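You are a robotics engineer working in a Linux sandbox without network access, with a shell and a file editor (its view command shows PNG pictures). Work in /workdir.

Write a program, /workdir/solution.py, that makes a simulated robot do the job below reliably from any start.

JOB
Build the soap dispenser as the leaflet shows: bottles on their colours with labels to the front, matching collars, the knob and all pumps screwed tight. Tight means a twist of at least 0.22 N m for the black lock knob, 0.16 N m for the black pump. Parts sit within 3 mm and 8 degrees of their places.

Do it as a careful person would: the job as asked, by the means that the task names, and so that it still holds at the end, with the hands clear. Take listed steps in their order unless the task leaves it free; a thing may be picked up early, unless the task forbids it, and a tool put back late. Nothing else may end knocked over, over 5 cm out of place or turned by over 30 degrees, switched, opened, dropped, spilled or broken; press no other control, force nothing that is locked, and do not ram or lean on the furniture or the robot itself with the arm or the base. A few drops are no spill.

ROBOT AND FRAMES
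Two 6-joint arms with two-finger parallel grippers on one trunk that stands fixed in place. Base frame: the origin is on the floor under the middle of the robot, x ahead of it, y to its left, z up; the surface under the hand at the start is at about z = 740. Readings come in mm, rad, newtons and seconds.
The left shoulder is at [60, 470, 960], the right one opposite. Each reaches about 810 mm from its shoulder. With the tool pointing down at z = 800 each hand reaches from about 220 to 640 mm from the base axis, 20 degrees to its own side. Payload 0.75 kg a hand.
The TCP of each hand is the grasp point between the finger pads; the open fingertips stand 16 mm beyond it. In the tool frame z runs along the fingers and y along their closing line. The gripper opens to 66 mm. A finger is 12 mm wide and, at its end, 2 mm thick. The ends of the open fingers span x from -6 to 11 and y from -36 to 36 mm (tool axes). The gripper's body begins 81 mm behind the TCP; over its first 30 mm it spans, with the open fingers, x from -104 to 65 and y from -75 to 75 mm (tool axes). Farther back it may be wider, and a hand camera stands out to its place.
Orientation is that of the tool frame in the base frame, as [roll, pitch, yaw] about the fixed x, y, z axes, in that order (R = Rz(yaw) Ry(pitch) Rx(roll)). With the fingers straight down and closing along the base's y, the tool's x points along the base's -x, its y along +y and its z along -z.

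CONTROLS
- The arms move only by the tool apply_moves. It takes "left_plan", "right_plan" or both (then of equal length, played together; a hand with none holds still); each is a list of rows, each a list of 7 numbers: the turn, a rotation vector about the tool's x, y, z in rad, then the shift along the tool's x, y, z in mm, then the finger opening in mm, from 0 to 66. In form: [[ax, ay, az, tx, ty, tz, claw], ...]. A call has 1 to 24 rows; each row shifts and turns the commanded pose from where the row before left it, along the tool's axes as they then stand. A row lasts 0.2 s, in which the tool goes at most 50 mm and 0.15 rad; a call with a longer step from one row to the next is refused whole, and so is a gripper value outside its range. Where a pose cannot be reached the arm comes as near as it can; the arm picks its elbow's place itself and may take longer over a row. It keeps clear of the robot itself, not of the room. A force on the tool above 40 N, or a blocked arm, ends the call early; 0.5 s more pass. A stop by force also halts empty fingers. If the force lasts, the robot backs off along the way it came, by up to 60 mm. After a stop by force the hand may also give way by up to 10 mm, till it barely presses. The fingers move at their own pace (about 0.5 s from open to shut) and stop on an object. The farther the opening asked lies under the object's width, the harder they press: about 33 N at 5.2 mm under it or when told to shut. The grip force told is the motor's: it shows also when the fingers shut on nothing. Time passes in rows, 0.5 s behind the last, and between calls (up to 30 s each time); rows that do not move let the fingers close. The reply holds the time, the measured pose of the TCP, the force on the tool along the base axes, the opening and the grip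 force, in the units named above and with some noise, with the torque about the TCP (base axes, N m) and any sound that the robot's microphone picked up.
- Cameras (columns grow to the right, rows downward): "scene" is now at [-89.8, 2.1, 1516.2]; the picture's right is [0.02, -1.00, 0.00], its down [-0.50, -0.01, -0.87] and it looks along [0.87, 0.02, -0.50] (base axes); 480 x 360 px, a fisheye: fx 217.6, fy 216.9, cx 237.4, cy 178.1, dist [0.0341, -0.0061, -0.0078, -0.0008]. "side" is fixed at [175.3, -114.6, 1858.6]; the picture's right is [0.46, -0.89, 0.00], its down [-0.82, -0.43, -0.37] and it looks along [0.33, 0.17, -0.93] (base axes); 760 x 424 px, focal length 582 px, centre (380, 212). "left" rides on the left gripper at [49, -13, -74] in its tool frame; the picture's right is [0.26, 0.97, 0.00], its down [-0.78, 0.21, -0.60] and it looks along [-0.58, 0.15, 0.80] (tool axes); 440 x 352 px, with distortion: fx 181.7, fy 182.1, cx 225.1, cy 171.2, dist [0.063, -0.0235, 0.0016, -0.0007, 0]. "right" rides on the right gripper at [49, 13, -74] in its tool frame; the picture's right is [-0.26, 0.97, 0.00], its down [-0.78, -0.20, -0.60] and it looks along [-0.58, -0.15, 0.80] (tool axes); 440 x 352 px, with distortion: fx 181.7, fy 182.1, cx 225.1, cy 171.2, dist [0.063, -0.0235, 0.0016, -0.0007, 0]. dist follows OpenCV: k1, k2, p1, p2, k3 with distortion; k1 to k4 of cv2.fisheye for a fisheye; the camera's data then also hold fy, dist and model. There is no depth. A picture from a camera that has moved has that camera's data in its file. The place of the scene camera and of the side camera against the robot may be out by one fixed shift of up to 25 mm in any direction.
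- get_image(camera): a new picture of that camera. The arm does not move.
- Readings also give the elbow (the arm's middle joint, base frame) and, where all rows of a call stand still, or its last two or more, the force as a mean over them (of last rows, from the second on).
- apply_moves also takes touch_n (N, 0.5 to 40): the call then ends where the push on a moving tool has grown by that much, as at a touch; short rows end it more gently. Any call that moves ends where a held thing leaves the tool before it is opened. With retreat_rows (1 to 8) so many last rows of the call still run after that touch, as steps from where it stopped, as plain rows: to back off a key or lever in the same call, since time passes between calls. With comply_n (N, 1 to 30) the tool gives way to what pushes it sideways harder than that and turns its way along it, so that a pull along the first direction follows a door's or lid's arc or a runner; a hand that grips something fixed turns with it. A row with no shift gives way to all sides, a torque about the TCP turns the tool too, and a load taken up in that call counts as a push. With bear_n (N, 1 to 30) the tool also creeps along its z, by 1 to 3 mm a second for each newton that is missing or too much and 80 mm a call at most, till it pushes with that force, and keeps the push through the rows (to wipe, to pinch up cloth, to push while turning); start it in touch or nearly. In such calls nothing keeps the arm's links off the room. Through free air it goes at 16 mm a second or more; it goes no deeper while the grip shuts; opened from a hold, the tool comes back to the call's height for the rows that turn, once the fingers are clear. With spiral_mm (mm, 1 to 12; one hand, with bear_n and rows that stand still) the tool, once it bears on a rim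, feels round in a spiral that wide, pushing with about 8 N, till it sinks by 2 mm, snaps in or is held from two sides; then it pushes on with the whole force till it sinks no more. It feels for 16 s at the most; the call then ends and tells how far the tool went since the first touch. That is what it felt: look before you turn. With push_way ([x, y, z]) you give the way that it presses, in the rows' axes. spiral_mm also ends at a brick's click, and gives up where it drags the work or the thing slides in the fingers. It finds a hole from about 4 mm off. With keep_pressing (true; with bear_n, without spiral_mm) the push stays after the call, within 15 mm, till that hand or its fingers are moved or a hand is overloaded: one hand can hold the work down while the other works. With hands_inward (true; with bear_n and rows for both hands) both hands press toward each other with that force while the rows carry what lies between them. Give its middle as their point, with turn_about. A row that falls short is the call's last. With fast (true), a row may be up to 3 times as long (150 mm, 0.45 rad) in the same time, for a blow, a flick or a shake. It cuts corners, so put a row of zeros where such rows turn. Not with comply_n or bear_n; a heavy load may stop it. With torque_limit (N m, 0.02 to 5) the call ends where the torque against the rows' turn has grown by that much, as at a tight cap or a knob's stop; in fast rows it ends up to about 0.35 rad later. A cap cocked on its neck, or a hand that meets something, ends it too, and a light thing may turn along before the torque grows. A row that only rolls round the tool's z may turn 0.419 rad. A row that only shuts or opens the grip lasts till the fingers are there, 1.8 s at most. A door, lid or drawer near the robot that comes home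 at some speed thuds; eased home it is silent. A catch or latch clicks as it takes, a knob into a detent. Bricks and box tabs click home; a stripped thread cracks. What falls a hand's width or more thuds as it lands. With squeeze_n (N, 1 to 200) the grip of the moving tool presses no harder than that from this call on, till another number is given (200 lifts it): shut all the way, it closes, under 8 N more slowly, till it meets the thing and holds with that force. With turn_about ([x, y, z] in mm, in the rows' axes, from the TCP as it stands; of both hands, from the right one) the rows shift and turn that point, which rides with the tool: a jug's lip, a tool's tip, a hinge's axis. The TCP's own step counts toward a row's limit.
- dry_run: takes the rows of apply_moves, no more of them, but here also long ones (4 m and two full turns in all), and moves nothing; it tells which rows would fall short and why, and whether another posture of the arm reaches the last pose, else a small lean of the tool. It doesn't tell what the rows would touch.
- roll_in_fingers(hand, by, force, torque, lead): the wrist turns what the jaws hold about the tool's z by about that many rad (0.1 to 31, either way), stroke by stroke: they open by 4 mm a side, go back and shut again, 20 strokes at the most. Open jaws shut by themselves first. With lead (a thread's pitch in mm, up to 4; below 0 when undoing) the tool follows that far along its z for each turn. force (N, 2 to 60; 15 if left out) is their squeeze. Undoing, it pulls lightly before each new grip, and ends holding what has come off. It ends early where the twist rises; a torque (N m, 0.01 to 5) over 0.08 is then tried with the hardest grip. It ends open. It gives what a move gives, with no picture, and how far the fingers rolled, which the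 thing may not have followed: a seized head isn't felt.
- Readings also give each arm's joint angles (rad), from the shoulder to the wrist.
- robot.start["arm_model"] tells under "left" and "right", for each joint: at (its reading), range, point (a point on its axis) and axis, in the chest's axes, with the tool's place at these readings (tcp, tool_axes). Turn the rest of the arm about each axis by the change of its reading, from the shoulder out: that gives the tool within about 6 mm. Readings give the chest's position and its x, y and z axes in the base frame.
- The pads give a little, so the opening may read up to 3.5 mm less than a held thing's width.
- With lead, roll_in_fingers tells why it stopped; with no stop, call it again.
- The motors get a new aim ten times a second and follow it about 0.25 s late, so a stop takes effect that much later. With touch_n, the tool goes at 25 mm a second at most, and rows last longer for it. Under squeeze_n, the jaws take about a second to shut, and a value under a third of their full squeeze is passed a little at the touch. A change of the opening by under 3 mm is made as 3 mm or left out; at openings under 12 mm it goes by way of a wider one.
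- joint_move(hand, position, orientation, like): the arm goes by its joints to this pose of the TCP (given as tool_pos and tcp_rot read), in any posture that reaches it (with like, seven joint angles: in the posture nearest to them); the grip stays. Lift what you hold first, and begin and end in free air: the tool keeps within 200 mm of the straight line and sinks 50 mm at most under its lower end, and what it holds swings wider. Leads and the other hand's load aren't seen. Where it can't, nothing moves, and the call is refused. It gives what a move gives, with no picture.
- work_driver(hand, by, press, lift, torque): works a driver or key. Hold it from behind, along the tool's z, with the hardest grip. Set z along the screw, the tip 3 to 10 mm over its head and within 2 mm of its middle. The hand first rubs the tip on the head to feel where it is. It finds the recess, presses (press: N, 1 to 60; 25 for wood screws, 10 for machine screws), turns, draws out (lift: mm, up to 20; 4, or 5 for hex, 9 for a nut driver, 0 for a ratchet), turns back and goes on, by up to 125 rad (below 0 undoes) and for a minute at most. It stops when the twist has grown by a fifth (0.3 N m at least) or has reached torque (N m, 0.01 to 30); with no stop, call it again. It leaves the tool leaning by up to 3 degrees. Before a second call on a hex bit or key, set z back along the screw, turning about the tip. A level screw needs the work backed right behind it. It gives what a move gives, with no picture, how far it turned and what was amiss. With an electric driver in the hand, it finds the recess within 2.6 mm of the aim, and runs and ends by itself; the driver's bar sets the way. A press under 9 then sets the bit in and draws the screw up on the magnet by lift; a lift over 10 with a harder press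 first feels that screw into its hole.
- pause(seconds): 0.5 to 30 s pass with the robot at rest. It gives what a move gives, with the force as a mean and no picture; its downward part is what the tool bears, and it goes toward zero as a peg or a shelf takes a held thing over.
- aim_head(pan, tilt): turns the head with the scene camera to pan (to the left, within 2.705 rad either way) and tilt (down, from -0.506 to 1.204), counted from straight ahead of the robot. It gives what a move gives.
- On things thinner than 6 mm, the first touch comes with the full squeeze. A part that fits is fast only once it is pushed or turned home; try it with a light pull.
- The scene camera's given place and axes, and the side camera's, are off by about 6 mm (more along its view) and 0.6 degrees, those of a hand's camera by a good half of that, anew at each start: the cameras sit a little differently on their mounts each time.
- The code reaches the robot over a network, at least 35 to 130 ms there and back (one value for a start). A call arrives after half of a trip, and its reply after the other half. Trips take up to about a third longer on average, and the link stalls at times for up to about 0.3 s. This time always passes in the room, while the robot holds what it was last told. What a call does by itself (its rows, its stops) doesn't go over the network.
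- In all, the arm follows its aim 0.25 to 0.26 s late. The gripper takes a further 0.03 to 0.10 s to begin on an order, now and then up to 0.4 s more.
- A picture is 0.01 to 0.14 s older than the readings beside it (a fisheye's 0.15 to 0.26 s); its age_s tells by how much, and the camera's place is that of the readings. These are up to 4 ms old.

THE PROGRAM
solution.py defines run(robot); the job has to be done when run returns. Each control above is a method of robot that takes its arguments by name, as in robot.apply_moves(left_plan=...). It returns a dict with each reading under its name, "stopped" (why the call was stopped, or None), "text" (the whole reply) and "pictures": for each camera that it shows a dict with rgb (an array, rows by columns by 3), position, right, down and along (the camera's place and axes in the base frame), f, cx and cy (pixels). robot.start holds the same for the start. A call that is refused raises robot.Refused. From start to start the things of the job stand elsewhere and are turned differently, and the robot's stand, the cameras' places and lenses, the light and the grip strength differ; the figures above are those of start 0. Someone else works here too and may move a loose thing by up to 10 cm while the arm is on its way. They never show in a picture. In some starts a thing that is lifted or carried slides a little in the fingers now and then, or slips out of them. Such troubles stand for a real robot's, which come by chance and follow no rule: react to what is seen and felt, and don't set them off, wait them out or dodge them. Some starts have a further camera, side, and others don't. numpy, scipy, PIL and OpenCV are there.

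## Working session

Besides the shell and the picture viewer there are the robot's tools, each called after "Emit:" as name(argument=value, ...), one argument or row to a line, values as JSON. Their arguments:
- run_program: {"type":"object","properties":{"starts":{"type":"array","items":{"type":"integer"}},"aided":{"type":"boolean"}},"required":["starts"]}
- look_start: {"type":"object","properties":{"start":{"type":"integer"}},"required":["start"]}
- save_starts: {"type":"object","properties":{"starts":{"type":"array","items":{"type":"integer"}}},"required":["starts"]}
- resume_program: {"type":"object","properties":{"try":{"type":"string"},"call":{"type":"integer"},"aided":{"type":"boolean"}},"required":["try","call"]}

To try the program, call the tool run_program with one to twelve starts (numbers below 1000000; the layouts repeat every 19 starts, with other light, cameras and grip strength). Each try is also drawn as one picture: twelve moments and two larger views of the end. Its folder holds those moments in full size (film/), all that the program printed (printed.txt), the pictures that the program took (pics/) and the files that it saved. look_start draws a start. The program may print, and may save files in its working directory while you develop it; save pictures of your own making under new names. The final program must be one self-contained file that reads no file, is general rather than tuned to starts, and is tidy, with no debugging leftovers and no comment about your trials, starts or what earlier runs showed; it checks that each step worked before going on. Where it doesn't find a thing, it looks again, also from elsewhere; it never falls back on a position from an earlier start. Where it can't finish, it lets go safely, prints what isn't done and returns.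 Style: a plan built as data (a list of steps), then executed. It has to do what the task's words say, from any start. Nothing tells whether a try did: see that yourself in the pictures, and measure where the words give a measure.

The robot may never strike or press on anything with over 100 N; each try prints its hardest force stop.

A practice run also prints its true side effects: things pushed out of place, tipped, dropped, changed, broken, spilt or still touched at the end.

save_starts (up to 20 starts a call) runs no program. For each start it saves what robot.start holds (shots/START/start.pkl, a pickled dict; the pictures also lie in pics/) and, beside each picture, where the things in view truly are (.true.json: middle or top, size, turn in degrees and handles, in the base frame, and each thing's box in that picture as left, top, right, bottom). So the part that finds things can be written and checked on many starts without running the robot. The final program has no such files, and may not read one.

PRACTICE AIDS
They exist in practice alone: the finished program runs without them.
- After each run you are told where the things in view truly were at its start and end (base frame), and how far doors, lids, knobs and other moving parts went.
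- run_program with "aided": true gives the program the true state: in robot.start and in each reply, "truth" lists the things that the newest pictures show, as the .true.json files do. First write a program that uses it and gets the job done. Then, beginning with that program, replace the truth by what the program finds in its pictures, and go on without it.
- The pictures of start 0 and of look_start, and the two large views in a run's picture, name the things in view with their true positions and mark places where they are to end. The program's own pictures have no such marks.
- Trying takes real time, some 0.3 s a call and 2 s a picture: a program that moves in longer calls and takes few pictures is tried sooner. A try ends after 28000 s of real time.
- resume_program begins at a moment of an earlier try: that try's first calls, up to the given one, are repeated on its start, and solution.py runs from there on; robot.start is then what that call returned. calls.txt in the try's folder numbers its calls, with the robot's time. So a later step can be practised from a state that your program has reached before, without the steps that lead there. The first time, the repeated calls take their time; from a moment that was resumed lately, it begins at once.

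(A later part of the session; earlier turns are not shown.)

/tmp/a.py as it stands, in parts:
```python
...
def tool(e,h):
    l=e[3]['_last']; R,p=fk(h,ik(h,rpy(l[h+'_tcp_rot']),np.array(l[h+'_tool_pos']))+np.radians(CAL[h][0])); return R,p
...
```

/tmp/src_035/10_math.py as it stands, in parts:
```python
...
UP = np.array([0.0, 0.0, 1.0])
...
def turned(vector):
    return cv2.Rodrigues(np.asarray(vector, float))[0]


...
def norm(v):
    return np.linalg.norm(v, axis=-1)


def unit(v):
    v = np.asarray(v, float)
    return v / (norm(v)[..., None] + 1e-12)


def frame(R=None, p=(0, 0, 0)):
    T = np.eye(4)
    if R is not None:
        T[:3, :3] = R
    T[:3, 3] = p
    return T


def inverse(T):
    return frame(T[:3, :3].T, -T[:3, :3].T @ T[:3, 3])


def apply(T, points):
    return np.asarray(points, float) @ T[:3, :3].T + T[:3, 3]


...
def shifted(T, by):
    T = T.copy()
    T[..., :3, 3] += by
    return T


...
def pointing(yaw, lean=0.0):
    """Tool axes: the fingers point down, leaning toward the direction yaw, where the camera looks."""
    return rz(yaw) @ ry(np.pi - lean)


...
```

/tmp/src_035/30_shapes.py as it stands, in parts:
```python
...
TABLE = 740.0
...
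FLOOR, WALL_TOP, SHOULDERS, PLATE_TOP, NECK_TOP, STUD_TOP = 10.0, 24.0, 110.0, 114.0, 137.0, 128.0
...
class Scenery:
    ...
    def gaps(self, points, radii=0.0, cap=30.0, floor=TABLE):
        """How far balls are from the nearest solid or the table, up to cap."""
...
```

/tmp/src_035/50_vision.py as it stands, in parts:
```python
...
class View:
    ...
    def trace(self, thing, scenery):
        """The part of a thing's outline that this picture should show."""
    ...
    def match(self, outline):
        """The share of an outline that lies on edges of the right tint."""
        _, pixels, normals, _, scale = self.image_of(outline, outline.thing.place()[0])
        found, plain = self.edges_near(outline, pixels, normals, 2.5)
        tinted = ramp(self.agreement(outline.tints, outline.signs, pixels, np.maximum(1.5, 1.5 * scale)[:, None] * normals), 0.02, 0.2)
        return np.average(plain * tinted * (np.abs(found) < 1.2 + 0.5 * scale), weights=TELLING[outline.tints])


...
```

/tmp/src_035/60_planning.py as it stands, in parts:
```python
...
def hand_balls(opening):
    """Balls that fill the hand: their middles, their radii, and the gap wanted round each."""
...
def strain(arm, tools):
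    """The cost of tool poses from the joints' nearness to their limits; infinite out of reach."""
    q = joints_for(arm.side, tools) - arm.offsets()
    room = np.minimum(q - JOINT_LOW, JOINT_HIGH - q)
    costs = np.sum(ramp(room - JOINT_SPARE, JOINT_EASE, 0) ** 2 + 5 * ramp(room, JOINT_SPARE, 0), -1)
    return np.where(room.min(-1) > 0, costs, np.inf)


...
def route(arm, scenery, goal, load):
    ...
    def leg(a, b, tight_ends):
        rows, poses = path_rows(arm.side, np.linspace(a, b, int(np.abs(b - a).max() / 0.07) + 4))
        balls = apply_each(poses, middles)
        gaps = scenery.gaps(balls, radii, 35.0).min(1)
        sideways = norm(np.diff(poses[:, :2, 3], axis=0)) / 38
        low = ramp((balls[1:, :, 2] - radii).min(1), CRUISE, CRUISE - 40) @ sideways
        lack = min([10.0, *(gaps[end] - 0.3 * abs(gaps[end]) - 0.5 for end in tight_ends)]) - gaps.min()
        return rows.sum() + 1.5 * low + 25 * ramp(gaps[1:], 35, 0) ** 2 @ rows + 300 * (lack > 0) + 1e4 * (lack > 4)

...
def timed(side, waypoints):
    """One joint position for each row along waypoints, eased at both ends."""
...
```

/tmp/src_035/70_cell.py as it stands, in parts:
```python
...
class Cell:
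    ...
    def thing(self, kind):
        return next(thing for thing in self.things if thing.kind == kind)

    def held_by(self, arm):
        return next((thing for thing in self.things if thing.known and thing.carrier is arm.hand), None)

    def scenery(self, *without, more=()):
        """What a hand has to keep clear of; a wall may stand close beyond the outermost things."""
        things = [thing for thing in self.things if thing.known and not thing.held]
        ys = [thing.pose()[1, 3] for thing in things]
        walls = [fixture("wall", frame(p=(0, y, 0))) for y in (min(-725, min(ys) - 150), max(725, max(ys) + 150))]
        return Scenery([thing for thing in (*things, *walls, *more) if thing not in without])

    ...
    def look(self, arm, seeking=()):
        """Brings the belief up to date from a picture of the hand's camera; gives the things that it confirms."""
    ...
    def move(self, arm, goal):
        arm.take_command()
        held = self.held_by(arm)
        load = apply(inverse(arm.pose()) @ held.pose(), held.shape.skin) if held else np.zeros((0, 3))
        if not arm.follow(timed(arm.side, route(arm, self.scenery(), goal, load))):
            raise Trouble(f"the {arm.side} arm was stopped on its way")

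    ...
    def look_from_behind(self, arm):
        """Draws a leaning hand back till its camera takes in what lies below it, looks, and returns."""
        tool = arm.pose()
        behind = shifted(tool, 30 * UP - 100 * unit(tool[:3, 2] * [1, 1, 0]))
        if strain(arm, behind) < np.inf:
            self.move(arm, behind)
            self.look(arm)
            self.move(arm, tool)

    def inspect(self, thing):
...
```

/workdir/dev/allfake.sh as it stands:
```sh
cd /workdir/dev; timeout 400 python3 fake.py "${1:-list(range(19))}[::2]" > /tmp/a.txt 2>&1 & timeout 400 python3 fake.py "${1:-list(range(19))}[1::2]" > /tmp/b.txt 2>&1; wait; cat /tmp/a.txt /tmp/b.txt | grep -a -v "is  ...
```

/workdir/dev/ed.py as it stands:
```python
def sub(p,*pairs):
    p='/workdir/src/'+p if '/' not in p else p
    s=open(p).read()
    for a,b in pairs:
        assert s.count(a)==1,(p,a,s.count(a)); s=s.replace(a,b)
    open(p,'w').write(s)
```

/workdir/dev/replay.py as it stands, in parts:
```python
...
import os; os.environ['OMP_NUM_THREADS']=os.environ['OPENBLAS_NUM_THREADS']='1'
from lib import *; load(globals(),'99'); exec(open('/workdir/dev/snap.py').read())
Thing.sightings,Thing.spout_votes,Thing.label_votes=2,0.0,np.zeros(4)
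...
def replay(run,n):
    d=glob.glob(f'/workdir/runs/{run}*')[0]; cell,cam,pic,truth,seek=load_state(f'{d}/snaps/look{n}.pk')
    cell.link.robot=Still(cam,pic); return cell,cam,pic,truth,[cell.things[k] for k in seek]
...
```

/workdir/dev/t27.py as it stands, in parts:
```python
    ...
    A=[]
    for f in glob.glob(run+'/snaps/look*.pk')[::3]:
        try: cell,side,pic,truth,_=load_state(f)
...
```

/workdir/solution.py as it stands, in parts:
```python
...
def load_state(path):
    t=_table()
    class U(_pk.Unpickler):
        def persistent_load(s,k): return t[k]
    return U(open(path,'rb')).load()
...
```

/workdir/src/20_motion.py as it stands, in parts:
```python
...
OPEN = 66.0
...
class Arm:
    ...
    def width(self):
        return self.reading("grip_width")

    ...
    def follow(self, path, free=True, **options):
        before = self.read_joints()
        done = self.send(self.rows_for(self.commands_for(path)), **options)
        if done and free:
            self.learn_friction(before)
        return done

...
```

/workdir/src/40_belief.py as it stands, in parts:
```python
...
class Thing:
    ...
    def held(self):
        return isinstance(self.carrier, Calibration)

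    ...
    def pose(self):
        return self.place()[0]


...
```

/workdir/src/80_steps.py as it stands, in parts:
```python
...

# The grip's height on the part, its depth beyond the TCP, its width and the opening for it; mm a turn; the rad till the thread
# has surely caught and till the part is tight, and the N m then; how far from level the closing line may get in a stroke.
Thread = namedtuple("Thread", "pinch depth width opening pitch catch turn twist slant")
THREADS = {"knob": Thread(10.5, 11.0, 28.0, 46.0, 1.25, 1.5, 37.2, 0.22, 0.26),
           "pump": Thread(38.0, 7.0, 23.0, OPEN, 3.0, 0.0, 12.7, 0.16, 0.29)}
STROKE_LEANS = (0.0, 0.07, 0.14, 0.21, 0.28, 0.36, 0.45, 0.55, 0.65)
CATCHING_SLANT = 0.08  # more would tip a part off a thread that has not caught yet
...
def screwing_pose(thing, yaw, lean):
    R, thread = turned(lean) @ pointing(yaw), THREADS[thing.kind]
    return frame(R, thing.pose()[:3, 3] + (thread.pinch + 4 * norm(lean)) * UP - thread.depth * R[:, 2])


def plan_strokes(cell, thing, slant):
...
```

```bash
cd /workdir; for r in 214 216 219; do n=$(grep "TROUBLE.*all the way" runs/036_start$r/trace.txt | awk '{print substr($1,2)}'); echo == $r; awk -v n=$n '{k=substr($1,2)+0} k>=n-9 && k<=n+12' runs/036_start$r/trace.txt | grep -v "grip \[1\] [46]6" | sed 's/  */ /g' | awk '/ look /{s=""; for(i=1;i<=NF;i++){ if(i<=5) s=s" "$i; else if($i ~ /^\^/){ s=s" "$i" "$(i+1)" "$(i+2)" "$(i+3)} else if ($i=="stan"){s=s" "$i" "$(i+1)" "$(i+2)} } print s; next} {print}' | cut -c1-170 | tail -22; done
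```

```text
== 214
#120 t197 settle [6] False off 0.4 8mrad z 12.4 q3 0.85
#121 t199 dip True (0.3,1.3,5.5) asked 2.5 Fz 0.3
#122 t199 dip True (-0.6,0.6,0.2) asked 2.5 Fz -0.5
#123 t201 dip False (-1.6,-0.8,-7.2) asked -8.0 Fz 4.6
#123 t201 lower [3] True (-1.6,-0.8,-7.2) F(0,2,5) w 31.5
#124 t202 dip False (0.5,0.3,-3.2) asked -8.0 Fz 5.3
#124 t202 lower [1] True (0.5,0.3,-3.2) F(-2,-3,5) w 30.8
 #127 t205 look r put ^plat 0.59/75 (10,-5,-2|1 t1:12)
#127 t205 TROUBLE the plate does not go all the way down
 #129 t208 look r recover>recover ^plat 0.88/106 (8,-4,-1|0 t11:12)
 #131 t211 look r recover>recover stan 0.98/8 (5,-2,-0|-0) ^plat 0.87/109 (8,-4,-1|0 t11:11)
#131 t211 plan plate right h0 cost 3.5 lean 0.11 
 #133 t214 look r put stan 0.82/12 (6,-1,-0|-0) ^plat 0.76/114 (8,-5,-2|-0) 
#134 t215 settle [1] True off 1.0 6mrad z 3.3 q3 0.63
 #135 t215 look r put>aim ^plat 0.81/115 (8,-4,-1|-0) 
== 216
#386 t598 settle [1] True off 0.1 14mrad z 5.9 q3 0.73
#387 t599 dip True (-1.5,1.3,-1.6) asked 2.5 Fz 2.4
#388 t600 dip False (-1.4,1.2,-1.9) asked -8.0 Fz 7.4
#389 t601 dip True (-1.9,1.9,1.3) asked 3.1 Fz -4.4
#390 t603 dip False (0.8,-1.0,-2.4) asked -9.9 Fz 9.3
#391 t604 dip True (1.9,-2.1,3.0) asked 2.6 Fz -4.6
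#392 t606 dip False (0.6,0.5,-9.4) asked -10.4 Fz 4.7
#392 t606 lower [6] True (0.6,0.5,-9.4) F(-9,6,5) w 38.5
 #395 t609 look l put stan 0.82/19 (-5,2,0|0) ^orco 0.60/46 (-2,-1,0|0 t7:23)
#395 t609 TROUBLE the orange collar does not go all the way down
 #397 t612 look l recover>recover stan 0.96/16 (-5,2,0|0) ^orco 0.94/68 (-2,1,-0|0 t21:24)
 #399 t613 look l recover>recover stan 1.00/14 (-5,2,0|0) ^orco 0.94/69 (-2,-0,-1|0 t24:24)
#399 t613 plan orange collar left h0 cost 2.1 lean -0.19 
 #402 t620 look l put ^orco 0.99/69 (-2,1,-1|-0) grco
#403 t622 settle [1] True off 2.8 10mrad z 9.6 q3 0.77
 #404 t622 look l put>aim ^orco 0.95/63 (-2,1,-1|-0) grco
#406 t624 settle [2] True off 0.3 2mrad z 7.3 q3 0.77
#407 t625 dip True (-0.8,-0.7,3.8) asked 2.5 Fz 2.1
== 219
#58 t165 settle [5] True off 0.8 3mrad z 10.8 q3 0.82
#59 t166 dip True (2.0,-2.0,5.2) asked 2.5 Fz -0.3
#60 t167 dip True (1.9,-1.8,4.0) asked 2.5 Fz 1.0
#61 t168 dip False (1.4,-1.0,-3.1) asked -8.0 Fz 4.1
#61 t168 lower [3] True (1.4,-1.0,-3.1) F(-4,6,4) w 22.9
 #64 t171 look l put ^blbo 0.88/127 (5,5,-1|1 t3:3)
#64 t171 TROUBLE the blue bottle does not go all the way down
 #66 t175 look l recover>recover ^blbo 0.85/127 (4,5,-1|1 t3:3)
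 #68 t177 look l recover>recover ^blbo 0.84/125 (4,5,0|1 t3:2)
#68 t177 plan blue bottle left h0 cost 2.5 lean 0.71 
 #70 t179 look l put ^blbo 0.91/126 (4,5,1|1) pump
 #72 t181 look l put>look_from_behind ^blbo 0.86/126 (4,4,0|1 t2:2)
#74 t184 settle [1] True off 0.5 10mrad z 7.7 q3 0.97
 #75 t184 look l put>aim ^blbo 0.91/125 (4,6,-0|1) pump
```

```bash
cd /workdir; sed -n 1,30p src/30_shapes.py | grep -n "=" | cut -c1-170; grep -n "^TURNED\|^SEATED\|^SET_DOWN\|^JOSTLED\|^GRIPPED" src/*.py; sed -n '1,/^def route/p' src/60_planning.py
```

```text
4:TABLE = 740.0
5:COLOURS = ("orange", "green", "blue")
6:BOTTLES, COLLARS = ([f"{colour} {part}" for colour in COLOURS] for part in ("bottle", "collar"))
7:TINTS = (*COLOURS, "black", "white", "wood", "metal", "shade")
8:BLACK, METAL = TINTS.index("black"), TINTS.index("metal")
9:POCKET_X = {"orange": -85.0, "green": 0.0, "blue": 85.0}
10:POCKET_Y, POST_Y = -16.0, 40.0
11:FLOOR, WALL_TOP, SHOULDERS, PLATE_TOP, NECK_TOP, STUD_TOP = 10.0, 24.0, 110.0, 114.0, 137.0, 128.0
12:PLATFORM_EDGE = 180.0
13:RACK_HOLES, RACK_TOP, REST_TOP = (-74.0, 0.0, 74.0), 108.0, 14.0
19:    def __init__(self, tint, x, y, z, is_rod=False, bevel=0.0, holes=(), traced=True, pitch=0.0):
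20:        spans = np.array([x, y, z], float)
21:        self.tint, self.is_rod, self.bevel, self.traced = tint, is_rod, bevel, traced
22:        self.half = (spans[:, 1] - spans[:, 0]) / 2
23:        self.frame = frame(rx(pitch), spans.mean(1))
24:        self.holes = [(np.array(hole[:2]) - spans.mean(1)[:2], hole[2]) for hole in holes]
28:        corners = np.c_[corners, np.zeros(len(corners))]
29:        ends = np.roll(corners, -1, 0)
30:        sides = facing * unit(np.cross(ends - corners, UP))
src/40_belief.py:8:SEATED = np.array([0.006, 0.006, 0.012, 0.4, 0.4, 0.2])
src/40_belief.py:9:SET_DOWN = np.array([0.012, 0.012, 0.03, 0.8, 0.8, 1.0])
src/40_belief.py:11:GRIPPED = np.array([0.03, 0.08, 0.04, 2.0, 0.7, 2.0])
src/40_belief.py:12:TURNED = np.array([0.008, 0.008, 0.2, 0.5, 0.5, 0.6])
src/40_belief.py:13:JOSTLED = np.array([0.0, 0.0, 0.005, 0.7, 0.7, 0.0])


# ---------------------------------------------------------------- planning

HAND_BODY = np.array([*([0, y, -82, 24] for y in (-52, -26, 0, 26, 52)), [50, -11, -84, 16], [50, 11, -84, 16],
                      [-86, 0, -110, 35], [-45, 0, -115, 26], [0, 0, -130, 34], [0, 0, -170, 36], [0, 0, -205, 45]], float)
JOINT_SPARE = np.array([0.05, 0.06, 0.22, 0.1, 0.1, 0.1])
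JOINT_EASE = np.array([0.3, 0.3, 0.45, 0.8, 0.5, 0.5])
STANDOFF = 75.0
CRUISE = TABLE + 160  # hands and loads travel above this level where they can
DETOUR = 3.2  # the cost of setting a part down to take it anew

Seats = namedtuple("Seats", "carrier poses rims")  # poses on the carrier; heights at which the part may catch on its way down
Move = namedtuple("Move", "cost arm handling grasp seats seat")


def hand_balls(opening):
    """Balls that fill the hand: their middles, their radii, and the gap wanted round each."""
    rise = np.array([1, 5, 10, 16, 24, 34, 46, 60, 74.0])
    half, radius = np.minimum(5.5 + 0.33 * rise, 26), np.minimum(1 + 0.215 * rise, 12)
    fingers = [np.c_[2 + across * (half - radius), side * (opening / 2 + 0.1 * rise + radius), 16 - rise, radius]
               for side in (-1, 1) for across in (-1, 0, 1)]
    balls = np.vstack([*fingers, HAND_BODY])
    return balls[:, :3], balls[:, 3], np.clip(1.5 + 0.3 * (16 - balls[:, 2]), 2, 25)


def strain(arm, tools):
    """The cost of tool poses from the joints' nearness to their limits; infinite out of reach."""
    q = joints_for(arm.side, tools) - arm.offsets()
    room = np.minimum(q - JOINT_LOW, JOINT_HIGH - q)
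    costs = np.sum(ramp(room - JOINT_SPARE, JOINT_EASE, 0) ** 2 + 5 * ramp(room, JOINT_SPARE, 0), -1)
    return np.where(room.min(-1) > 0, costs, np.inf)


def crowding(scenery, tools, opening):
    """The cost of tool poses from the hand's nearness to things; infinite where it would touch."""
    middles, radii, wanted = hand_balls(opening)
    ease = (scenery.gaps(apply_each(tools, middles), radii) / wanted).min(-1)
    return np.where(ease > 0, 4 * ramp(ease, 1, 0) ** 2 + 5 * ramp(ease, 0.25, 0), np.inf)


class Handling:
    """A way to hold a part: across a pinch point that lies depth beyond the TCP, at various yaws and leans."""

    def __init__(self, kind, width, opening, pinch, depth, leans, yaws=np.arange(24) * np.pi / 12, cost=0.0):
        self.width, self.opening, self.pinch, self.depth, self.leans = width, opening, np.array(pinch, float), depth, leans
        grasps = np.array([self.grasp(yaw, lean) for lean in leans for yaw in yaws])
        middles, radii, _ = hand_balls(width + 3)
        clear = Scenery([fixture(kind, np.eye(4))]).gaps(apply_each(grasps, middles), radii, floor=-1e3).min(1) > 1
        self.grasps, self.costs = grasps[clear], np.repeat(cost + np.abs(leans) + (np.array(leans) < 0) * 0.2, len(yaws))[clear]

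    def grasp(self, yaw, lean):
        R = pointing(yaw, lean)
        return frame(R, self.pinch + 4 * abs(lean) * UP - R @ [1.5, 0, self.depth])


CARRYING = {
    "plate": [Handling("plate", 31.8, 52, (0, 43, 2), 4.5, (-0.3, 0, 0.1, 0.2, 0.3, 0.4, 0.55, 0.7, 0.85), (-np.pi / 2, np.pi / 2)),
              Handling("plate", 31.8, 52, (0, 40, 2), 10, (-0.12, -0.07, 0.05), (-np.pi / 2, np.pi / 2), 1.5),
              *(Handling("plate", 53.4, OPEN, (x, 0, 2), 6, (0, 0.15, 0.3, 0.45, 0.6), (0, np.pi), 1.5) for x in (-35, 35))],
    "knob": [Handling("knob", 28, 52, (0, 0, 10.5), 11, (-0.3, 0, 0.2, 0.4, 0.55, 0.7))],
    "pump": [Handling("pump", 32.8, 54, (0, 0, 10), 10, (-0.3, 0, 0.25, 0.5, 0.7)),
             Handling("pump", 32.8, 48, (0, 0, 7), 12, (-1.3, -1.15, -1.0, 0.85, 1.0, 1.15, 1.3), np.arange(36) * np.pi / 18),
             Handling("pump", 11, 26, (0, 0, -21), 9, (-1.9, -1.57, -1.25, 1.25, 1.57, 1.9), cost=0.5)],
    **dict.fromkeys(BOTTLES, [Handling("blue bottle", 23.6, 50, (0, 0, 116), 7, (-0.3, 0, 0.2, 0.4, 0.6, 0.8)),
                              Handling("blue bottle", 52, OPEN, (0, 0, 58), 6, (-1.0, 0.8, 1.0, 1.2), np.arange(4) * np.pi / 2, 4.0)]),
    **dict.fromkeys(COLLARS, [Handling("blue collar", 39.4, 60, (0, 0, 5.5), 13, (-0.3, 0, 0.2, 0.4, 0.55))]),
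}


def site_costs(arm, scenery, opening, grasps, seats):
    """For each seat and grasp, the cost of coming to the tool pose from behind and of rising from it."""
    tools = (seats.carrier.pose() @ seats.poses if seats.carrier else seats.poses)[:, None] @ grasps
    behind, above = within_reach(arm.side, backed(tools, STANDOFF)), lifted(tools, max(seats.rims, default=0) + 6)
    costs = strain(arm, tools) + 0.3 * strain(arm, behind) + 0.6 * strain(arm, above)
    for pose in arm.shunned:
        costs += 2 * ramp(norm(apply_each(tools, HAND_BODY[:, :3]) - apply(pose, HAND_BODY[:, :3])).max(-1), 70, 25)
    for poses in (tools, backed(tools, 30), behind, above) if scenery else ():
        reached = np.isfinite(costs)
        if reached.any():
            costs[reached] += (1.0 if poses is tools else 0.3) * crowding(scenery, poses[reached], opening)
    return costs


def overhung(thing, pose):
    """How far a part at a pose has to come forward to be clear of the robot's platform above it."""
    return max(0.0, PLATFORM_EDGE + 12 - apply(pose, thing.shape.skin)[:, 0].min())


def spare_seats(cell, thing):
    """Where a part can be set down for a while: the plate on its rest, anything else on the bare table, a pump also in the rack."""
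    scenery, rack, rest, spares = cell.scenery(thing), cell.thing("rack"), cell.thing("rest"), []
    if thing.kind == "plate":
        poses = [rest.pose() @ frame(rz(yaw + skew)) @ frame(p=(0, y, REST_TOP)) for yaw in (0, np.pi) for skew in (-0.2, 0, 0.2) for y in (-20, 0, 19)]
        poses = [pose for pose in poses if overhung(thing, pose) < 13]
        scenery = cell.scenery(thing, rest)
    else:
        grid, room, rests = (40, 60, LYING_PUMPS[::3]) if thing.kind == "pump" else (20, 30, headings(8))
        spots = np.mgrid[220:641:grid, -480:321:grid, 0:1].reshape(3, -1).T
        spots = spots[scenery.gaps(spots + (TABLE + 8) * UP, cap=room, floor=0) >= room]
        poses = [shifted(pose, spot) for spot in spots if cv2.pointPolygonTest(cell.ground, spot[:2].tolist(), True) > 10 for pose in rests]
    if poses:
        poses = np.array(poses)
        spares.append(Seats(None, poses[scenery.gaps(apply_each(poses, thing.shape.skin[::3]), cap=10, floor=0).min(1) > 8], ()))
    if thing.kind == "pump":
        holes = [hole for hole in np.array([(x, 0, RACK_TOP) for x in RACK_HOLES]) if scenery.gaps(apply(rack.pose(), [hole + 15 * UP]))[0] > 5]
        spares.append(Seats(rack, np.array([frame(rz(k * np.pi / 6), hole) for hole in holes for k in range(12)]), (94, 23)))
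    return [spare for spare in spares if len(spare.poses)]


def plan_move(cell, thing, seats, detours=True, obstacles=()):
    """The best way to bring a part to its seats: straight there, or first to a spare seat from which that is easier."""
    arms, scenery = cell.arms.values(), cell.scenery(thing, more=obstacles)

    def costs(arm, handling, grasps, places, checked=True):
        return site_costs(arm, checked and scenery, handling.opening, grasps, places)

    def holds_at(places):
        """Arms and grasps that serve at one of the places, with their costs."""
        options = [(arm, handling, handling.costs + costs(arm, handling, handling.grasps, places).min(0) + 0.7 * arm.parked)
                   for arm in arms for handling in CARRYING[thing.kind]]
        least = min(cost.min() for _, _, cost in options) + 2 * DETOUR
        return [(arm, handling, handling.grasps[cost < least], cost[cost < least]) for arm, handling, cost in options if cost.min() < least]

    def least_costs(holds, places, checked):
        return np.min([(cost + costs(arm, handling, grasps, places, checked)).min(1) for arm, handling, grasps, cost in holds], 0)

    def cheapest(places, extra):
        tables = [(cost + costs(arm, handling, grasps, places) + extra, arm, handling, grasps) for arm, handling, grasps, cost in starts]
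        table, arm, handling, grasps = min(tables, key=lambda entry: entry[0].min())
        seat, grasp = np.unravel_index(table.argmin(), table.shape)
        return Move(table.min(), arm, handling, grasps[grasp], places, places.poses[seat])

    starts = [(arm, thing.handling, (inverse(thing.pose()) @ arm.pose())[None], 0) for arm in arms if thing.carrier is arm.hand]
    starts = starts or holds_at(Seats(None, thing.pose()[None], (94 if thing.carrier or thing.kind == "pump" else 0,)))
    if not starts:
        return Move(np.inf, *[None] * 5)
    best = cheapest(seats, 0)
    ends = detours and best.cost > DETOUR and holds_at(seats)
    for spare in spare_seats(cell, thing) if ends else ():
        poses = spare.carrier.pose() @ spare.poses if spare.carrier else spare.poses
        squeeze = 2 * ramp(scenery.gaps(apply_each(poses, thing.shape.skin), floor=0).min(1), 30, 10) * (not spare.carrier)
        chosen = np.argsort(least_costs(starts, spare, False) + squeeze + least_costs(ends, spare, False))[:30]
        spare = spare._replace(poses=spare.poses[chosen])
        best = min(best, cheapest(spare, (DETOUR + squeeze[chosen] + least_costs(ends, spare, True))[:, None]), key=lambda move: move.cost)
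    return best


def path_rows(side, path):
    """How many rows each stretch of a joint path takes, and the tool's poses along it."""
    poses = np.array([forward(side, q) for q in path])
    cosines = (np.einsum("kij,kij->k", poses[1:, :3, :3], poses[:-1, :3, :3]) - 1) / 2
    rows = [norm(np.diff(poses[:, :3, 3], axis=0)) / 38, np.arccos(np.clip(cosines, -1, 1)) / 0.135, np.abs(np.diff(path, axis=0)).max(1) / 0.16]
    return np.max(rows, 0) + 1e-6, poses


def route(arm, scenery, goal, load):
```

```bash
cd /workdir/dev; grep -n "route(" *.py | cut -c1-160; python3 - <<'E'
from ed import sub
sub('60_planning.py',
('''def route(arm, scenery, goal, load):
    """Joint waypoints to a goal that keep the hand and its load (points in the tool's frame) clear."""
    middles, radii, _ = hand_balls(max(arm.width(), arm.claw))
    middles, radii = np.vstack([middles, load]), np.r_[radii, np.zeros(len(load))]

''','''def bulk(arm, held):
    """Balls that fill a hand and its load: their middles in the tool's frame, and their radii."""
    middles, radii, _ = hand_balls(max(arm.width(), arm.claw))
    load = apply(inverse(arm.pose()) @ held.pose(), held.shape.skin) if held else np.zeros((0, 3))
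    return np.vstack([middles, load]), np.r_[radii, np.zeros(len(load))]


def route(arm, scenery, goal, held):
    """Joint waypoints to a goal that keep the hand and its load clear."""
    middles, radii = bulk(arm, held)

'''),
('''        lack = min([10.0, *(gaps[end] - 0.3 * abs(gaps[end]) - 0.5 for end in tight_ends)]) - gaps.min()
''','''        at_ends = [max(gaps[end], -3.0) if end else gaps[end] for end in tight_ends]
        lack = min([10.0, *(gap - 0.3 * abs(gap) - 0.5 for gap in at_ends)]) - gaps.min()
'''))
sub('70_cell.py',
('''        held = self.held_by(arm)
        load = apply(inverse(arm.pose()) @ held.pose(), held.shape.skin) if held else np.zeros((0, 3))
        if not arm.follow(timed(arm.side, route(arm, self.scenery(), goal, load))):
''','''        if not arm.follow(timed(arm.side, route(arm, self.scenery(), goal, self.held_by(arm)))):
'''),
('''        tool = arm.pose()
        behind = shifted(tool, 30 * UP - 100 * unit(tool[:3, 2] * [1, 1, 0]))
        if strain(arm, behind) < np.inf:
            self.move(arm, behind)
            self.look(arm)
            self.move(arm, tool)
''','''        tool, (middles, radii) = arm.pose(), bulk(arm, self.held_by(arm))
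        for rise in (30, 70, 110, 150):
            behind = shifted(tool, rise * UP - 100 * unit(tool[:3, 2] * [1, 1, 0]))
            if strain(arm, behind) < np.inf and self.scenery().gaps(apply(behind, middles), radii).min() > 15:
                self.move(arm, behind)
                self.look(arm)
                self.move(arm, tool)
                return
'''))
sub('80_steps.py',
('''# The grip's height on the part, its depth beyond the TCP, its width and the opening for it; mm a turn; the rad till the thread
# has surely caught and till the part is tight, and the N m then; how far from level the closing line may get in a stroke.
Thread = namedtuple("Thread", "pinch depth width opening pitch catch turn twist slant")
THREADS = {"knob": Thread(10.5, 11.0, 28.0, 46.0, 1.25, 1.5, 37.2, 0.22, 0.26),
           "pump": Thread(38.0, 7.0, 23.0, OPEN, 3.0, 0.0, 12.7, 0.16, 0.29)}
''','''# The part's height when it is down; the grip's height on it, its depth beyond the TCP, its width and the opening for it; mm a turn;
# the rad till the thread has surely caught and till it is down, and the N m then; how far from level the closing line may get.
Thread = namedtuple("Thread", "down pinch depth width opening pitch catch turn twist slant")
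THREADS = {"knob": Thread(PLATE_TOP, 10.5, 11.0, 28.0, 46.0, 1.25, 1.5, 37.2, 0.22, 0.26),
           "pump": Thread(NECK_TOP - 14, 38.0, 7.0, 23.0, OPEN, 3.0, 0.0, 12.7, 0.16, 0.29)}
'''),
('''    return frame(R, thing.pose()[:3, 3] + (thread.pinch + 4 * norm(lean)) * UP - thread.depth * R[:, 2])
''','''    foot = np.maximum(thing.pose()[:3, 3], [-np.inf, -np.inf, TABLE + thread.down + 8 * abs(R[2, 1])])
    return frame(R, foot + (thread.pinch + 4 * norm(lean)) * UP - thread.depth * R[:, 2])
'''))
E
grep -n "def gaps" -A16 ../src/30_shapes.py; python3 - <<'E'
import sys; sys.path.insert(0,'/workdir/dev')
from replay import *
import glob,re
for run in ['036_start211','036_start214','036_start227','036_start222','036_start225']:
    d='/workdir/runs/'+run
    ns=sorted(int(re.findall(r'look(\d+)',f)[0]) for f in glob.glob(d+'/snaps/look*.pk'))
    cell,cam,*_=replay(run,ns[-1])
    print(run,[(t.kind,round(t.pose()[2,3]-TABLE,1)) for t in cell.things if t.kind in('knob','pump','stand','plate')])
E
```

```text
174:    def gaps(self, points, radii=0.0, cap=30.0, floor=TABLE):
175-        """How far balls are from the nearest solid or the table, up to cap."""
176-        radii = np.broadcast_to(radii, points.shape[:-1]).ravel()
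177-        flat = points.reshape(-1, 3)
178-        gaps = np.minimum(flat[:, 2] - floor - radii, cap)
179-        low, high = (flat - radii[:, None]).min(0), (flat + radii[:, None]).max(0)
180-        extent = np.einsum("kij,kj->ki", np.abs(self.frames[:, :3, :3]), self.half) + cap
181-        centres = self.frames[:, :3, 3]
182-        for k in np.flatnonzero(np.all((centres - extent < high) & (centres + extent > low), 1) & (self.half.min(1) > 0.5)):
183-            near = np.flatnonzero(flat[:, 2] - radii < centres[k, 2] + extent[k, 2])
184-            beyond = np.abs((flat[near] - centres[k]) @ self.frames[k, :3, :3])
185-            if self.is_rod[k]:
186-                beyond[:, 0], beyond[:, 1] = np.hypot(beyond[:, 0], beyond[:, 1]), -1e3
187-            beyond -= self.half[k]
188-            gaps[near] = np.minimum(gaps[near], norm(np.maximum(beyond, 0)) + np.minimum(beyond.max(1), 0) - radii[near])
189-        return gaps.reshape(points.shape[:-1])
036_start211 [('stand', np.float64(-0.4)), ('plate', np.float64(109.5)), ('pump', np.float64(122.0)), ('pump', np.float64(121.9)), ('pump', np.float64(121.9)), ('knob', np.float64(113.1))]
036_start214 [('stand', np.float64(-0.1)), ('plate', np.float64(109.8)), ('pump', np.float64(122.3)), ('pump', np.float64(123.2)), ('pump', np.float64(122.6)), ('knob', np.float64(113.3))]
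036_start227 [('stand', np.float64(-0.1)), ('plate', np.float64(109.7)), ('pump', np.float64(122.3)), ('pump', np.float64(122.1)), ('pump', np.float64(122.0)), ('knob', np.float64(113.2))]
036_start222 [('stand', np.float64(0.0)), ('plate', np.float64(109.9)), ('pump', np.float64(123.3)), ('pump', np.float64(122.8)), ('pump', np.float64(122.2)), ('knob', np.float64(113.8))]
036_start225 [('stand', np.float64(-0.5)), ('plate', np.float64(109.5)), ('pump', np.float64(123.0)), ('pump', np.float64(122.2)), ('pump', np.float64(121.8)), ('knob', np.float64(113.2))]
```

```bash
cd /workdir/dev; python3 - <<'E'
from ed import sub
sub('80_steps.py',
('''    R, thread = turned(lean) @ pointing(yaw), THREADS[thing.kind]
    foot = np.maximum(thing.pose()[:3, 3], [-np.inf, -np.inf, TABLE + thread.down + 8 * abs(R[2, 1])])
    return frame(R, foot + (thread.pinch + 4 * norm(lean)) * UP - thread.depth * R[:, 2])
''','''    """Where the tool grips a screwed part; slanting fingers keep higher, off what lies under it."""
    R, thread, (x, y, z) = turned(lean) @ pointing(yaw), THREADS[thing.kind], thing.pose()[:3, 3]
    z = max(z, TABLE + thread.down + 8 * abs(R[2, 1])) + thread.pinch + 4 * norm(lean)
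    return frame(R, [x, y, z] - thread.depth * R[:, 2])
'''))
E
cd ..; bash dev/mk.sh; bash dev/allfake.sh > /tmp/f.txt; grep -c "is built" /tmp/a.txt /tmp/b.txt; grep -a -i "while\|giving\|error\|Trace" /tmp/a.txt /tmp/b.txt | cut -c1-200 | head; cat > /tmp/goalgap.py <<'E'
# smallest gap of hand+load at each look made right after a travel, in real runs
import sys,glob,re; sys.path.insert(0,'/workdir/dev')
from replay import *
import replay as R
for d in sorted(glob.glob('/workdir/runs/036_start2[12]*'))[int(sys.argv[1])::2]:
    run=d.split('/')[-1]; out=[]
    for l in open(d+'/trace.txt'):
        m=re.match(r'#(\d+) t\d+\s+look (\w) (\S+)',l)
        if not m or m[3] not in('put','take','tighten','put>look_from_behind'): continue
        cell,cam,*_=load_state(f'{d}/snaps/look{m[1]}.pk'); a=cell.arms[cam]
        mi,ra=bulk(a,cell.held_by(a)); g=cell.scenery().gaps(apply(a.pose(),mi),ra).min()
        if g<(12 if 'behind' in m[3] else 0): out.append(f'{m[1]}{m[3][-4:]}:{g:.0f}')
    print(run,' '.join(out))
E
python3 /tmp/goalgap.py 0 & python3 /tmp/goalgap.py 1; wait
```

```text
built
/tmp/a.txt:10
/tmp/b.txt:9
036_start210 99put:-1 116put:-1 139put:-0 163put:-0 334put:-1 366put:-0 392put:-2 430put:-24 501put:-24 569put:-24
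036_start212 60put:-1 85put:-1 117put:-0 285put:-0 336put:-0 399put:-24 467put:-25 550put:-26
036_start215 51put:-1 79put:-1 98put:-0 120put:-0 142put:-1 359put:-1 394put:-26 467put:-24 543put:-25
036_start219 82put:-0 108put:-0 143put:-3 170put:-1 317put:-0 342put:-1 364put:-0 398put:-25 468put:-25 546put:-26
036_start222 75put:-1 105put:-1 134put:-0 221hten:-0 279hten:-1 457put:-0 507put:-25 583put:-26 685put:-26
036_start225 36put:-1 61put:-2 116put:-2 300put:-1 395put:-24 477put:-25 542put:-25
036_start211 54put:-1 80put:-0 103put:-1 129put:-1 248put:-0 321put:-0 351put:-25 424put:-25 491put:-25
036_start214 47put:-1 69put:-1 96put:-1 153put:-1 299put:-2 410put:-25 491put:-24 564put:-25
036_start216 57put:-1 75put:-2 97put:-0 126put:-0 154put:-1 415put:-2 451put:-25 542put:-25 619put:-25
036_start220 65put:-1 93put:-1 117put:-1 142put:-1 298put:-0 381put:-25 452put:-24 524put:-25
036_start224 42put:-1 68put:-1 124put:-1 152put:-0 308put:-0 403put:-2 440put:-24 532put:-24 605put:-25
036_start227 38put:-1 89put:-1 114put:-0 155put:-0 478put:-1 514put:-0 539put:-0 612put:-25 755put:-25 1041put:-24
```

```bash
cd /workdir; cat > /tmp/jumps.py <<'E'
# things that jump while no hand holds them (scripted moves)
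import sys,glob,pickle,numpy as np,collections
tot=collections.Counter()
for d in sorted(glob.glob('/workdir/runs/0[23]*')):
    try: L=pickle.load(open(d+'/calls.pk','rb'))
    except Exception: continue
    last={}; out=[]
    for n,c,w,a,r in L:
        if not r.get('truth'): continue
        names=collections.Counter(t['name'] for t in r['truth'])
        for t in r['truth']:
            if 'centre' not in t or 'pump' in t['name'] and 'rack' not in t['name']: continue
            p=np.array(t['centre'],float); k=t['name']
            if k in last and np.linalg.norm((p-last[k][0])[:2])>18 and abs(p[2]-last[k][0][2])<3 and not last[k][1]:
                near=min(np.linalg.norm(np.array(r[s+'_tool_pos'])-p) for s in('left','right')) if 'left_tool_pos' in r else 999
                held=any(r.get(s+'_finger_force',0)>5 for s in('left','right'))
                if not held or 'stand' in k or 'rack' in k or 'rest' in k: out.append(f"{k.split()[-1]}@{n}:{w.split('>')[0]}:{np.linalg.norm(p-last[k][0]):.0f}"); tot[k.split()[-1]]+=1
            last[k]=(p,any(r.get(s+'_finger_force',0)>5 and np.linalg.norm(np.array(r[s+'_tool_pos'])-p)<100 for s in('left','right')) if 'left_tool_pos' in r else False)
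    if out: print(d.split('/')[-1],' '.join(out)[:200])
print(tot)
E
python3 /tmp/jumps.py | tail -50
```

```text
028_start10 collar@340:take:64
031_start79 collar@272:take:74
031_start94 knob@199:take:95 stand@403:tighten:18 bottle@403:tighten:21 bottle@403:tighten:20 bottle@403:tighten:19 plate@403:tighten:21 knob@403:tighten:18 stand@405:tighten:19 bottle@405:tighten:19 bottle@405:t
032_start93 rack@1738:take:18
034_start109 knob@237:tighten:40
034_start110 collar@265:take:96
034_start113 collar@441:take:66
034_start95 knob@200:take:60
035_start132 knob@208:take:83
036_start211 collar@273:take:64
Counter({'knob': 6, 'collar': 5, 'bottle': 5, 'stand': 2, 'plate': 2, 'rack': 1})
```

```bash
cd /workdir; grep -c "stan!" runs/03[2-6]*/trace.txt | grep -v ":0"; grep -h -o "[a-z]*! " runs/03[4-6]*/trace.txt | sort | uniq -c; grep -h "TROUBLE" runs/03[4-6]*/trace.txt | sed 's/.*TROUBLE//; s/orange\|green\|blue//' | sort | uniq -c | sort -rn; grep -n "class .*Trouble\|class NoWay\|class Impasse" -A1 src/*.py; grep -n "^LOOKOUTS" -A8 src/*.py | cut -c1-190
```

```text
      1 grbo! 
      2 knob! 
      1 orbo! 
      1 orco! 
      2 plat! 
     39 pump! 
     22  the fingers missed the pump
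     16  the fingers missed the knob
     11  the pump is not as it was seen
      9  no hand can get at the plate
      3  the fingers did not get round the pump
      3  the fingers did not get round the knob
      3  the  collar is not as it was seen
      2  the plate does not go all the way down
      2  the knob is not as it was seen
      2  the  collar does not go all the way down
      1  the right arm was stopped on its way
      1  the pump slipped out of the fingers
      1  the pump has shifted in the fingers
      1  the  bottle does not go all the way down
src/10_math.py:18:class Trouble(Exception):
src/10_math.py-19-    """A step did not come off as planned."""
--
src/10_math.py:22:class NoWay(Trouble):
src/10_math.py-23-    """No plan was found, and nothing has moved."""
--
src/10_math.py:26:class Impasse(Exception):
src/10_math.py-27-    """The job cannot go on."""
src/55_search.py:26:LOOKOUTS = {
src/55_search.py-27-    "leaflet": Lookout("white", (0, -29, 132), 80, headings(11, 1.4, -2.2), 0.4, STANDING * [1, 1, 1, 2, 2, 1], 1100),
src/55_search.py-28-    "rack": Lookout("wood", (0, 0, RACK_TOP), 50, headings(20, np.pi), 0.6),
src/55_search.py-29-    "stand": Lookout("green", (0, POCKET_Y, FLOOR), 40, headings(48), 0.55),
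src/55_search.py-30-    "plate": Lookout("metal", (22, 0, 4), 50, headings(48, height=REST_TOP), 0.68, ample=140),
src/55_search.py-31-    "knob": Lookout("black", (0, 0, 12), 30, headings(1), 0.85),
src/55_search.py-32-    "pump": Lookout("black", (0, 0, 9), 30, LYING_PUMPS, 0.68, LYING),
src/55_search.py-33-    **{f"{colour} bottle": Lookout(colour, (0, 0, 80), 40, headings(7, np.pi / 2), 0.55) for colour in COLOURS},
src/55_search.py-34-    **{f"{colour} collar": Lookout(colour, (0, 0, 9), 30, headings(1), 0.75) for colour in COLOURS},
```

```bash
cd /workdir; cat src/55_search.py
```

```text
# ---------------------------------------------------------------- finding things anywhere in a picture

WORK_AREA = np.array([[150.0, -760.0], [860.0, 680.0]])
LABEL_POINTS = np.mgrid[-15:16:6, -26.3:-26, 34:80:9].reshape(3, -1).T
SPOUT_POINTS = np.mgrid[-8:9:8, -31:-16:3.5, 40:41].reshape(3, -1).T  # along the spout and on both sides of it
SPOUT_TURNS = np.array([frame(rz(angle)) for angle in np.arange(72) * np.pi / 36])


class Lookout:
    """How to seek a kind of thing: the tint at a mark on it, the size of a search cell, the ways it may rest, the merit asked,
    its doubt, how far from a shoulder it may be, and how many outline samples are ample."""

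    def __init__(self, tint, mark, cell, rests, least, doubt=STANDING, reach=720, ample=70):
        self.tint, self.mark, self.cell = TINTS.index(tint), np.array(mark, float), cell
        self.rests, self.least, self.doubt, self.reach, self.ample = rests, least, doubt, reach, ample


def headings(count, span=2 * np.pi, first=0.0, height=0.0, tilt=np.eye(3)):
    return [frame(rz(first + span * k / count) @ tilt, (0, 0, TABLE + height)) for k in range(count)]


LYING_PUMPS = [rest for roll in (0.37, 2.77) for rest in headings(24, height=16.4, tilt=ry(1.53) @ rz(roll))]
LYING_BOTTLES = headings(24, height=26, tilt=ry(np.pi / 2))
LOOKOUTS = {
    "leaflet": Lookout("white", (0, -29, 132), 80, headings(11, 1.4, -2.2), 0.4, STANDING * [1, 1, 1, 2, 2, 1], 1100),
    "rack": Lookout("wood", (0, 0, RACK_TOP), 50, headings(20, np.pi), 0.6),
    "stand": Lookout("green", (0, POCKET_Y, FLOOR), 40, headings(48), 0.55),
    "plate": Lookout("metal", (22, 0, 4), 50, headings(48, height=REST_TOP), 0.68, ample=140),
    "knob": Lookout("black", (0, 0, 12), 30, headings(1), 0.85),
    "pump": Lookout("black", (0, 0, 9), 30, LYING_PUMPS, 0.68, LYING),
    **{f"{colour} bottle": Lookout(colour, (0, 0, 80), 40, headings(7, np.pi / 2), 0.55) for colour in COLOURS},
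    **{f"{colour} collar": Lookout(colour, (0, 0, 9), 30, headings(1), 0.75) for colour in COLOURS},
}
AFTER_A_FALL = {
    "plate": [LOOKOUTS["plate"], Lookout("metal", (22, 0, 4), 50, headings(48, height=REST_TOP / 2), 0.68, LYING * [1, 1, 1, 1, 1, 2.5])],
    **{kind: [LOOKOUTS[kind], Lookout(colour, (0, 0, 70), 50, LYING_BOTTLES, 0.55, LYING)] for kind, colour in zip(BOTTLES, COLOURS)},
}


def search_cells(view, lookout, scenery, near):
    """Middles of the cells in which the picture shows the tint of a mark and no known thing explains it."""
    level = apply(lookout.rests[0], lookout.mark)[2]
    likeness = view.likeness[lookout.tint]
    if lookout.tint == METAL:
        likeness = likeness - cv2.blur(likeness, (31, 31))
    pixels = np.argwhere((likeness > 0.25) & (view.clear > 0))[:, ::-1]
    if not len(pixels):
        return []
    points = view.on_level(pixels[::len(pixels) // 6000 + 1], level)
    points = points[np.all((points[:, :2] > WORK_AREA[0]) & (points[:, :2] < WORK_AREA[1]), 1)]
    points = points[np.min([norm((points - shoulder(side))[:, :2]) for side in SIDE], 0) < lookout.reach]
    if near is not None:
        points = points[norm(points[:, :2] - near[:2]) < 190]
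    hits, depths = scenery.first_hits(view.eye, points)
    points = points[(hits < 0) | ((scenery.tints[hits] != lookout.tint) & (depths > norm(points - view.eye)))]
    cells, counts = np.unique(np.round(points[:, :2] / lookout.cell), axis=0, return_counts=True)
    return [np.r_[cells[k] * lookout.cell, level] for k in np.argsort(-counts)[:60] if counts[k] > 1]


def best_shift(view, thing, pose, mark, reach):
    """The level shift of a pose at which its outline agrees best with the picture: agreement and new pose."""
    spot = apply(pose, mark)
    pixel = view.project(spot)
    rate = max(np.sqrt(abs(np.linalg.det(view.project(spot + np.eye(3)[:2]) - pixel))), 0.05)
    step = max(reach / 4, 1 / rate)
    outline, _ = view.bare_outline(thing, pose, max(1.5, rate * norm(np.ptp(thing.shape.skin, axis=0)) / 25))
    _, pixels, normals, _, _ = view.image_of(outline, pose)
    offsets = np.arange(-np.ceil(reach / step), np.ceil(reach / step) + 1) * step
    shifts = np.stack(np.meshgrid(offsets, offsets, [0]), -1).reshape(-1, 3)
    moved = pixels + (view.project(spot + shifts) - pixel)[:, None]
    scores = view.agreement(outline.tints, outline.signs, moved, max(1.2, 0.8 * step * rate) * normals).mean(1)
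    return scores.max(), shifted(pose, shifts[np.argmax(scores)])


def guesses_on_table(view, thing, lookout, scenery, near):
    """Poses that a loose thing may have: agreement, pose, doubt and carrier."""
    poses = [shifted(rest, (cell - apply(rest, lookout.mark)) * [1, 1, 0])
             for cell in search_cells(view, lookout, scenery, near) for rest in lookout.rests]
    return [(*best_shift(view, thing, pose, lookout.mark, lookout.cell / 2), lookout.doubt, None) for pose in poses]


def guesses_in_rack(view, thing, rack):
    poses = [rack.pose() @ frame(rz(angle), (x, 0, RACK_TOP)) for x in RACK_HOLES for angle in np.arange(16) * np.pi / 8]
    return [(*best_shift(view, thing, pose, (0, 0, 25), 2.0), PERCHED, rack) for pose in poses]


def guesses_in_fingers(view, thing):
    """A held thing may have swung about the closing line, and slid along the fingers."""
    tool = thing.carrier.place()[0]
    poses = [tool @ frame(ry(swing), (0, 0, thing.handling.depth + slide)) @ frame(p=(0, 0, -thing.handling.depth)) @ inverse(tool) @ thing.pose()
             for swing in np.arange(-12, 13) * 0.1 for slide in (-6, 0, 6)]
    return [(*best_shift(view, thing, pose, thing.handling.pinch, 5.0), GRIPPED, thing.carrier) for pose in poses]


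def guesses_on_seat(view, thing, carrier, seat):
    """A thing that was brought to a seat may lie there, or have stuck on its way down, askew."""
    tilts = [np.eye(3)] + [turned(tilt * rz(k * np.pi / 4)[0]) for tilt in (0.2, 0.4) for k in range(8)]
    poses = [lifted(carrier.pose() @ seat @ frame(tilt), rise) for tilt in tilts for rise in (0, 8, 16, 24)]
    return [(*best_shift(view, thing, pose, LOOKOUTS[thing.kind].mark, 5.0), 2 * PERCHED, carrier) for pose in poses]


def try_guess(view, probe, things, belief, fewest, pose, doubt, carrier):
    """Fits a guess to the picture and takes it back; gives its merit, which is less for a scanty outline, and its fitted pose."""
    saved = belief.saved()
    probe.put(pose, doubt, carrier)
    prior, merit = belief.state.copy(), 0.0
    for reaches in ((5, 4, 3), (3, 2), ()):
        outline = view.trace(probe, Scenery([*things, probe]))
        if len(outline) < 8:
            break
        if reaches:
            view.refine([outline], belief, prior, reaches)
        else:
            whole = len(view.bare_outline(probe, probe.pose(), 2.0)[0])
            ample = max(fewest, min(0.6 * whole, 45 if carrier else LOOKOUTS[probe.kind].ample))
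            merit = view.match(outline) * min(1.0, len(outline) / ample) ** 0.5
    pose = probe.pose()
    belief.restore(saved)
    view.refresh()
    return merit, pose


def search(view, thing, things, belief, near=None, so_far=0.0):
    """Seeks a thing all over a picture, or near a place, and puts it where it matches well, and better than so far."""
    probe, things = copy.copy(thing), [other for other in things if other is not thing and not other.astray]
    probe.shape, scenery, fewest, least = SHAPES[thing.kind], Scenery(things), 22, LOOKOUTS[thing.kind].least
    if thing.held:
        guesses = guesses_in_fingers(view, probe)
        fewest, least = max(22, 0.7 * len(view.trace(probe, Scenery([*things, probe])))), min(least, 0.58)
    else:
        lookouts = thing.fallen and AFTER_A_FALL.get(thing.kind) or [LOOKOUTS[thing.kind]]
        guesses = [guess for lookout in lookouts for guess in guesses_on_table(view, probe, lookout, scenery, near)]
        if thing.bound_for:
            guesses += guesses_on_seat(view, probe, *thing.bound_for)
        if thing.kind == "pump":
            guesses += [guess for rack in things if rack.kind == "rack" and rack.known for guess in guesses_in_rack(view, probe, rack)]
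    tried, best = [], (max(least, so_far + 0.1), None)
    for agreement, pose, doubt, carrier in sorted(guesses, key=lambda guess: -guess[0])[:300]:
        skin = apply(pose, probe.shape.skin)
        if agreement < 0.15 or len(tried) == 10:
            break
        neighbours = sum(norm(skin - other).min() < 60 for other in tried)
        if any(norm(skin - other).max() < (14 if not thing.held else 7) for other in tried) or neighbours > 3 and not thing.held:
            continue
        room = 0 if carrier else 8
        if scenery.gaps(apply(pose, [LOOKOUTS[thing.kind].mark]), floor=0)[0] > room and scenery.gaps(skin, floor=0).min() > -12:
            tried.append(skin)
            merit, fitted = try_guess(view, probe, things, belief, fewest, pose, doubt, carrier)
            if merit > best[0]:
                best = merit, (fitted, doubt, carrier)
    if best[1]:
        thing.put(*best[1])
        thing.sightings, thing.spout_votes = 0, 0.0
        if not thing.carrier:
            thing.shape, thing.label_votes = probe.shape, np.zeros(4)
    return bool(best[1])


def label_votes(view, bottle, scenery):
    """For each of a bottle's four faces: above 0 where the picture shows paper, below 0 where it shows none."""
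    votes, own = np.zeros(4), scenery.first[bottle] + np.arange(len(bottle.shape.solids))
    for k in range(4):
        face = bottle.pose() @ frame(rz(k * np.pi / 2))
        points = apply(face, LABEL_POINTS)
        pixels = view.project(points)
        shown = (view.pick(view.clear, pixels) > 0) & np.isin(scenery.first_hits(view.eye, points)[0], own)
        facing = unit(view.eye - points.mean(0)) @ -face[:3, 1]
        if facing > 0.15 and shown.sum() > 8:
            bare = np.mean(view.pick(view.likeness[bottle.shape.tints[0]], pixels[shown]) > 0.6)
            votes[k] = (1 - 2 * bare) * min(1.0, shown.mean() * cv2.contourArea(cv2.convexHull(pixels.astype(np.float32))) / 40)
    return votes


def note_label(view, bottle, scenery):
    """Once the label's face is seen, or the three others are, the bottle's frame is turned to have it in front."""
    votes = bottle.label_votes = np.clip(bottle.label_votes + label_votes(view, bottle, scenery), -1.5, 1.5)
    face = int(np.argmax(votes))
    if votes[face] > 0.6 or np.sort(votes)[2] < -0.6 < votes[face]:
        bottle.rest, bottle.label_votes = bottle.rest @ frame(rz(face * np.pi / 2)), np.roll(votes, -face)
        bottle.shape = LABELLED[bottle.kind]


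def spout_votes(view, pump, things):
    """For each turn of a pump about its axis: above 0 where the picture shows a black strip in the spout's place, below 0 where not."""
    scenery = Scenery([*(thing for thing in things if thing is not pump), fixture("pump body", pump.pose())])
    points = apply_each(pump.pose() @ SPOUT_TURNS, SPOUT_POINTS).reshape(-1, 3)
    pixels, (hits, depths) = view.project(points), scenery.first_hits(view.eye, points)
    telling = (view.pick(view.clear, pixels) > 0) & (depths > norm(points - view.eye)) & (scenery.tints[hits] != BLACK)
    black = (telling * view.pick(view.likeness[BLACK], pixels)).reshape(len(SPOUT_TURNS), 3, -1)
    votes = black[:, 1] * (2 - 0.5 * (black[:, 0] + black[:, 2])) - telling.reshape(black.shape)[:, 1]
    return votes.mean(1) - np.any(points[:, 2].reshape(len(votes), -1) < TABLE - 8, 1)


def note_spout(view, pump, things):
    """Turns a pump about its axis where the pictures show its spout elsewhere than believed."""
    votes = pump.spout_votes = 0.6 * pump.spout_votes + spout_votes(view, pump, things)
    best = np.argmax(votes + 0.5 * (np.roll(votes, 1) + np.roll(votes, -1)))
    if votes[best] > max(0.3, votes[[-1, 0, 1]].max() + 0.35):
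        pump.put(pump.pose() @ SPOUT_TURNS[best], np.maximum(pump.slack, TURNED) * 0.5, pump.carrier)
        pump.spout_votes = np.roll(votes, -best)
```

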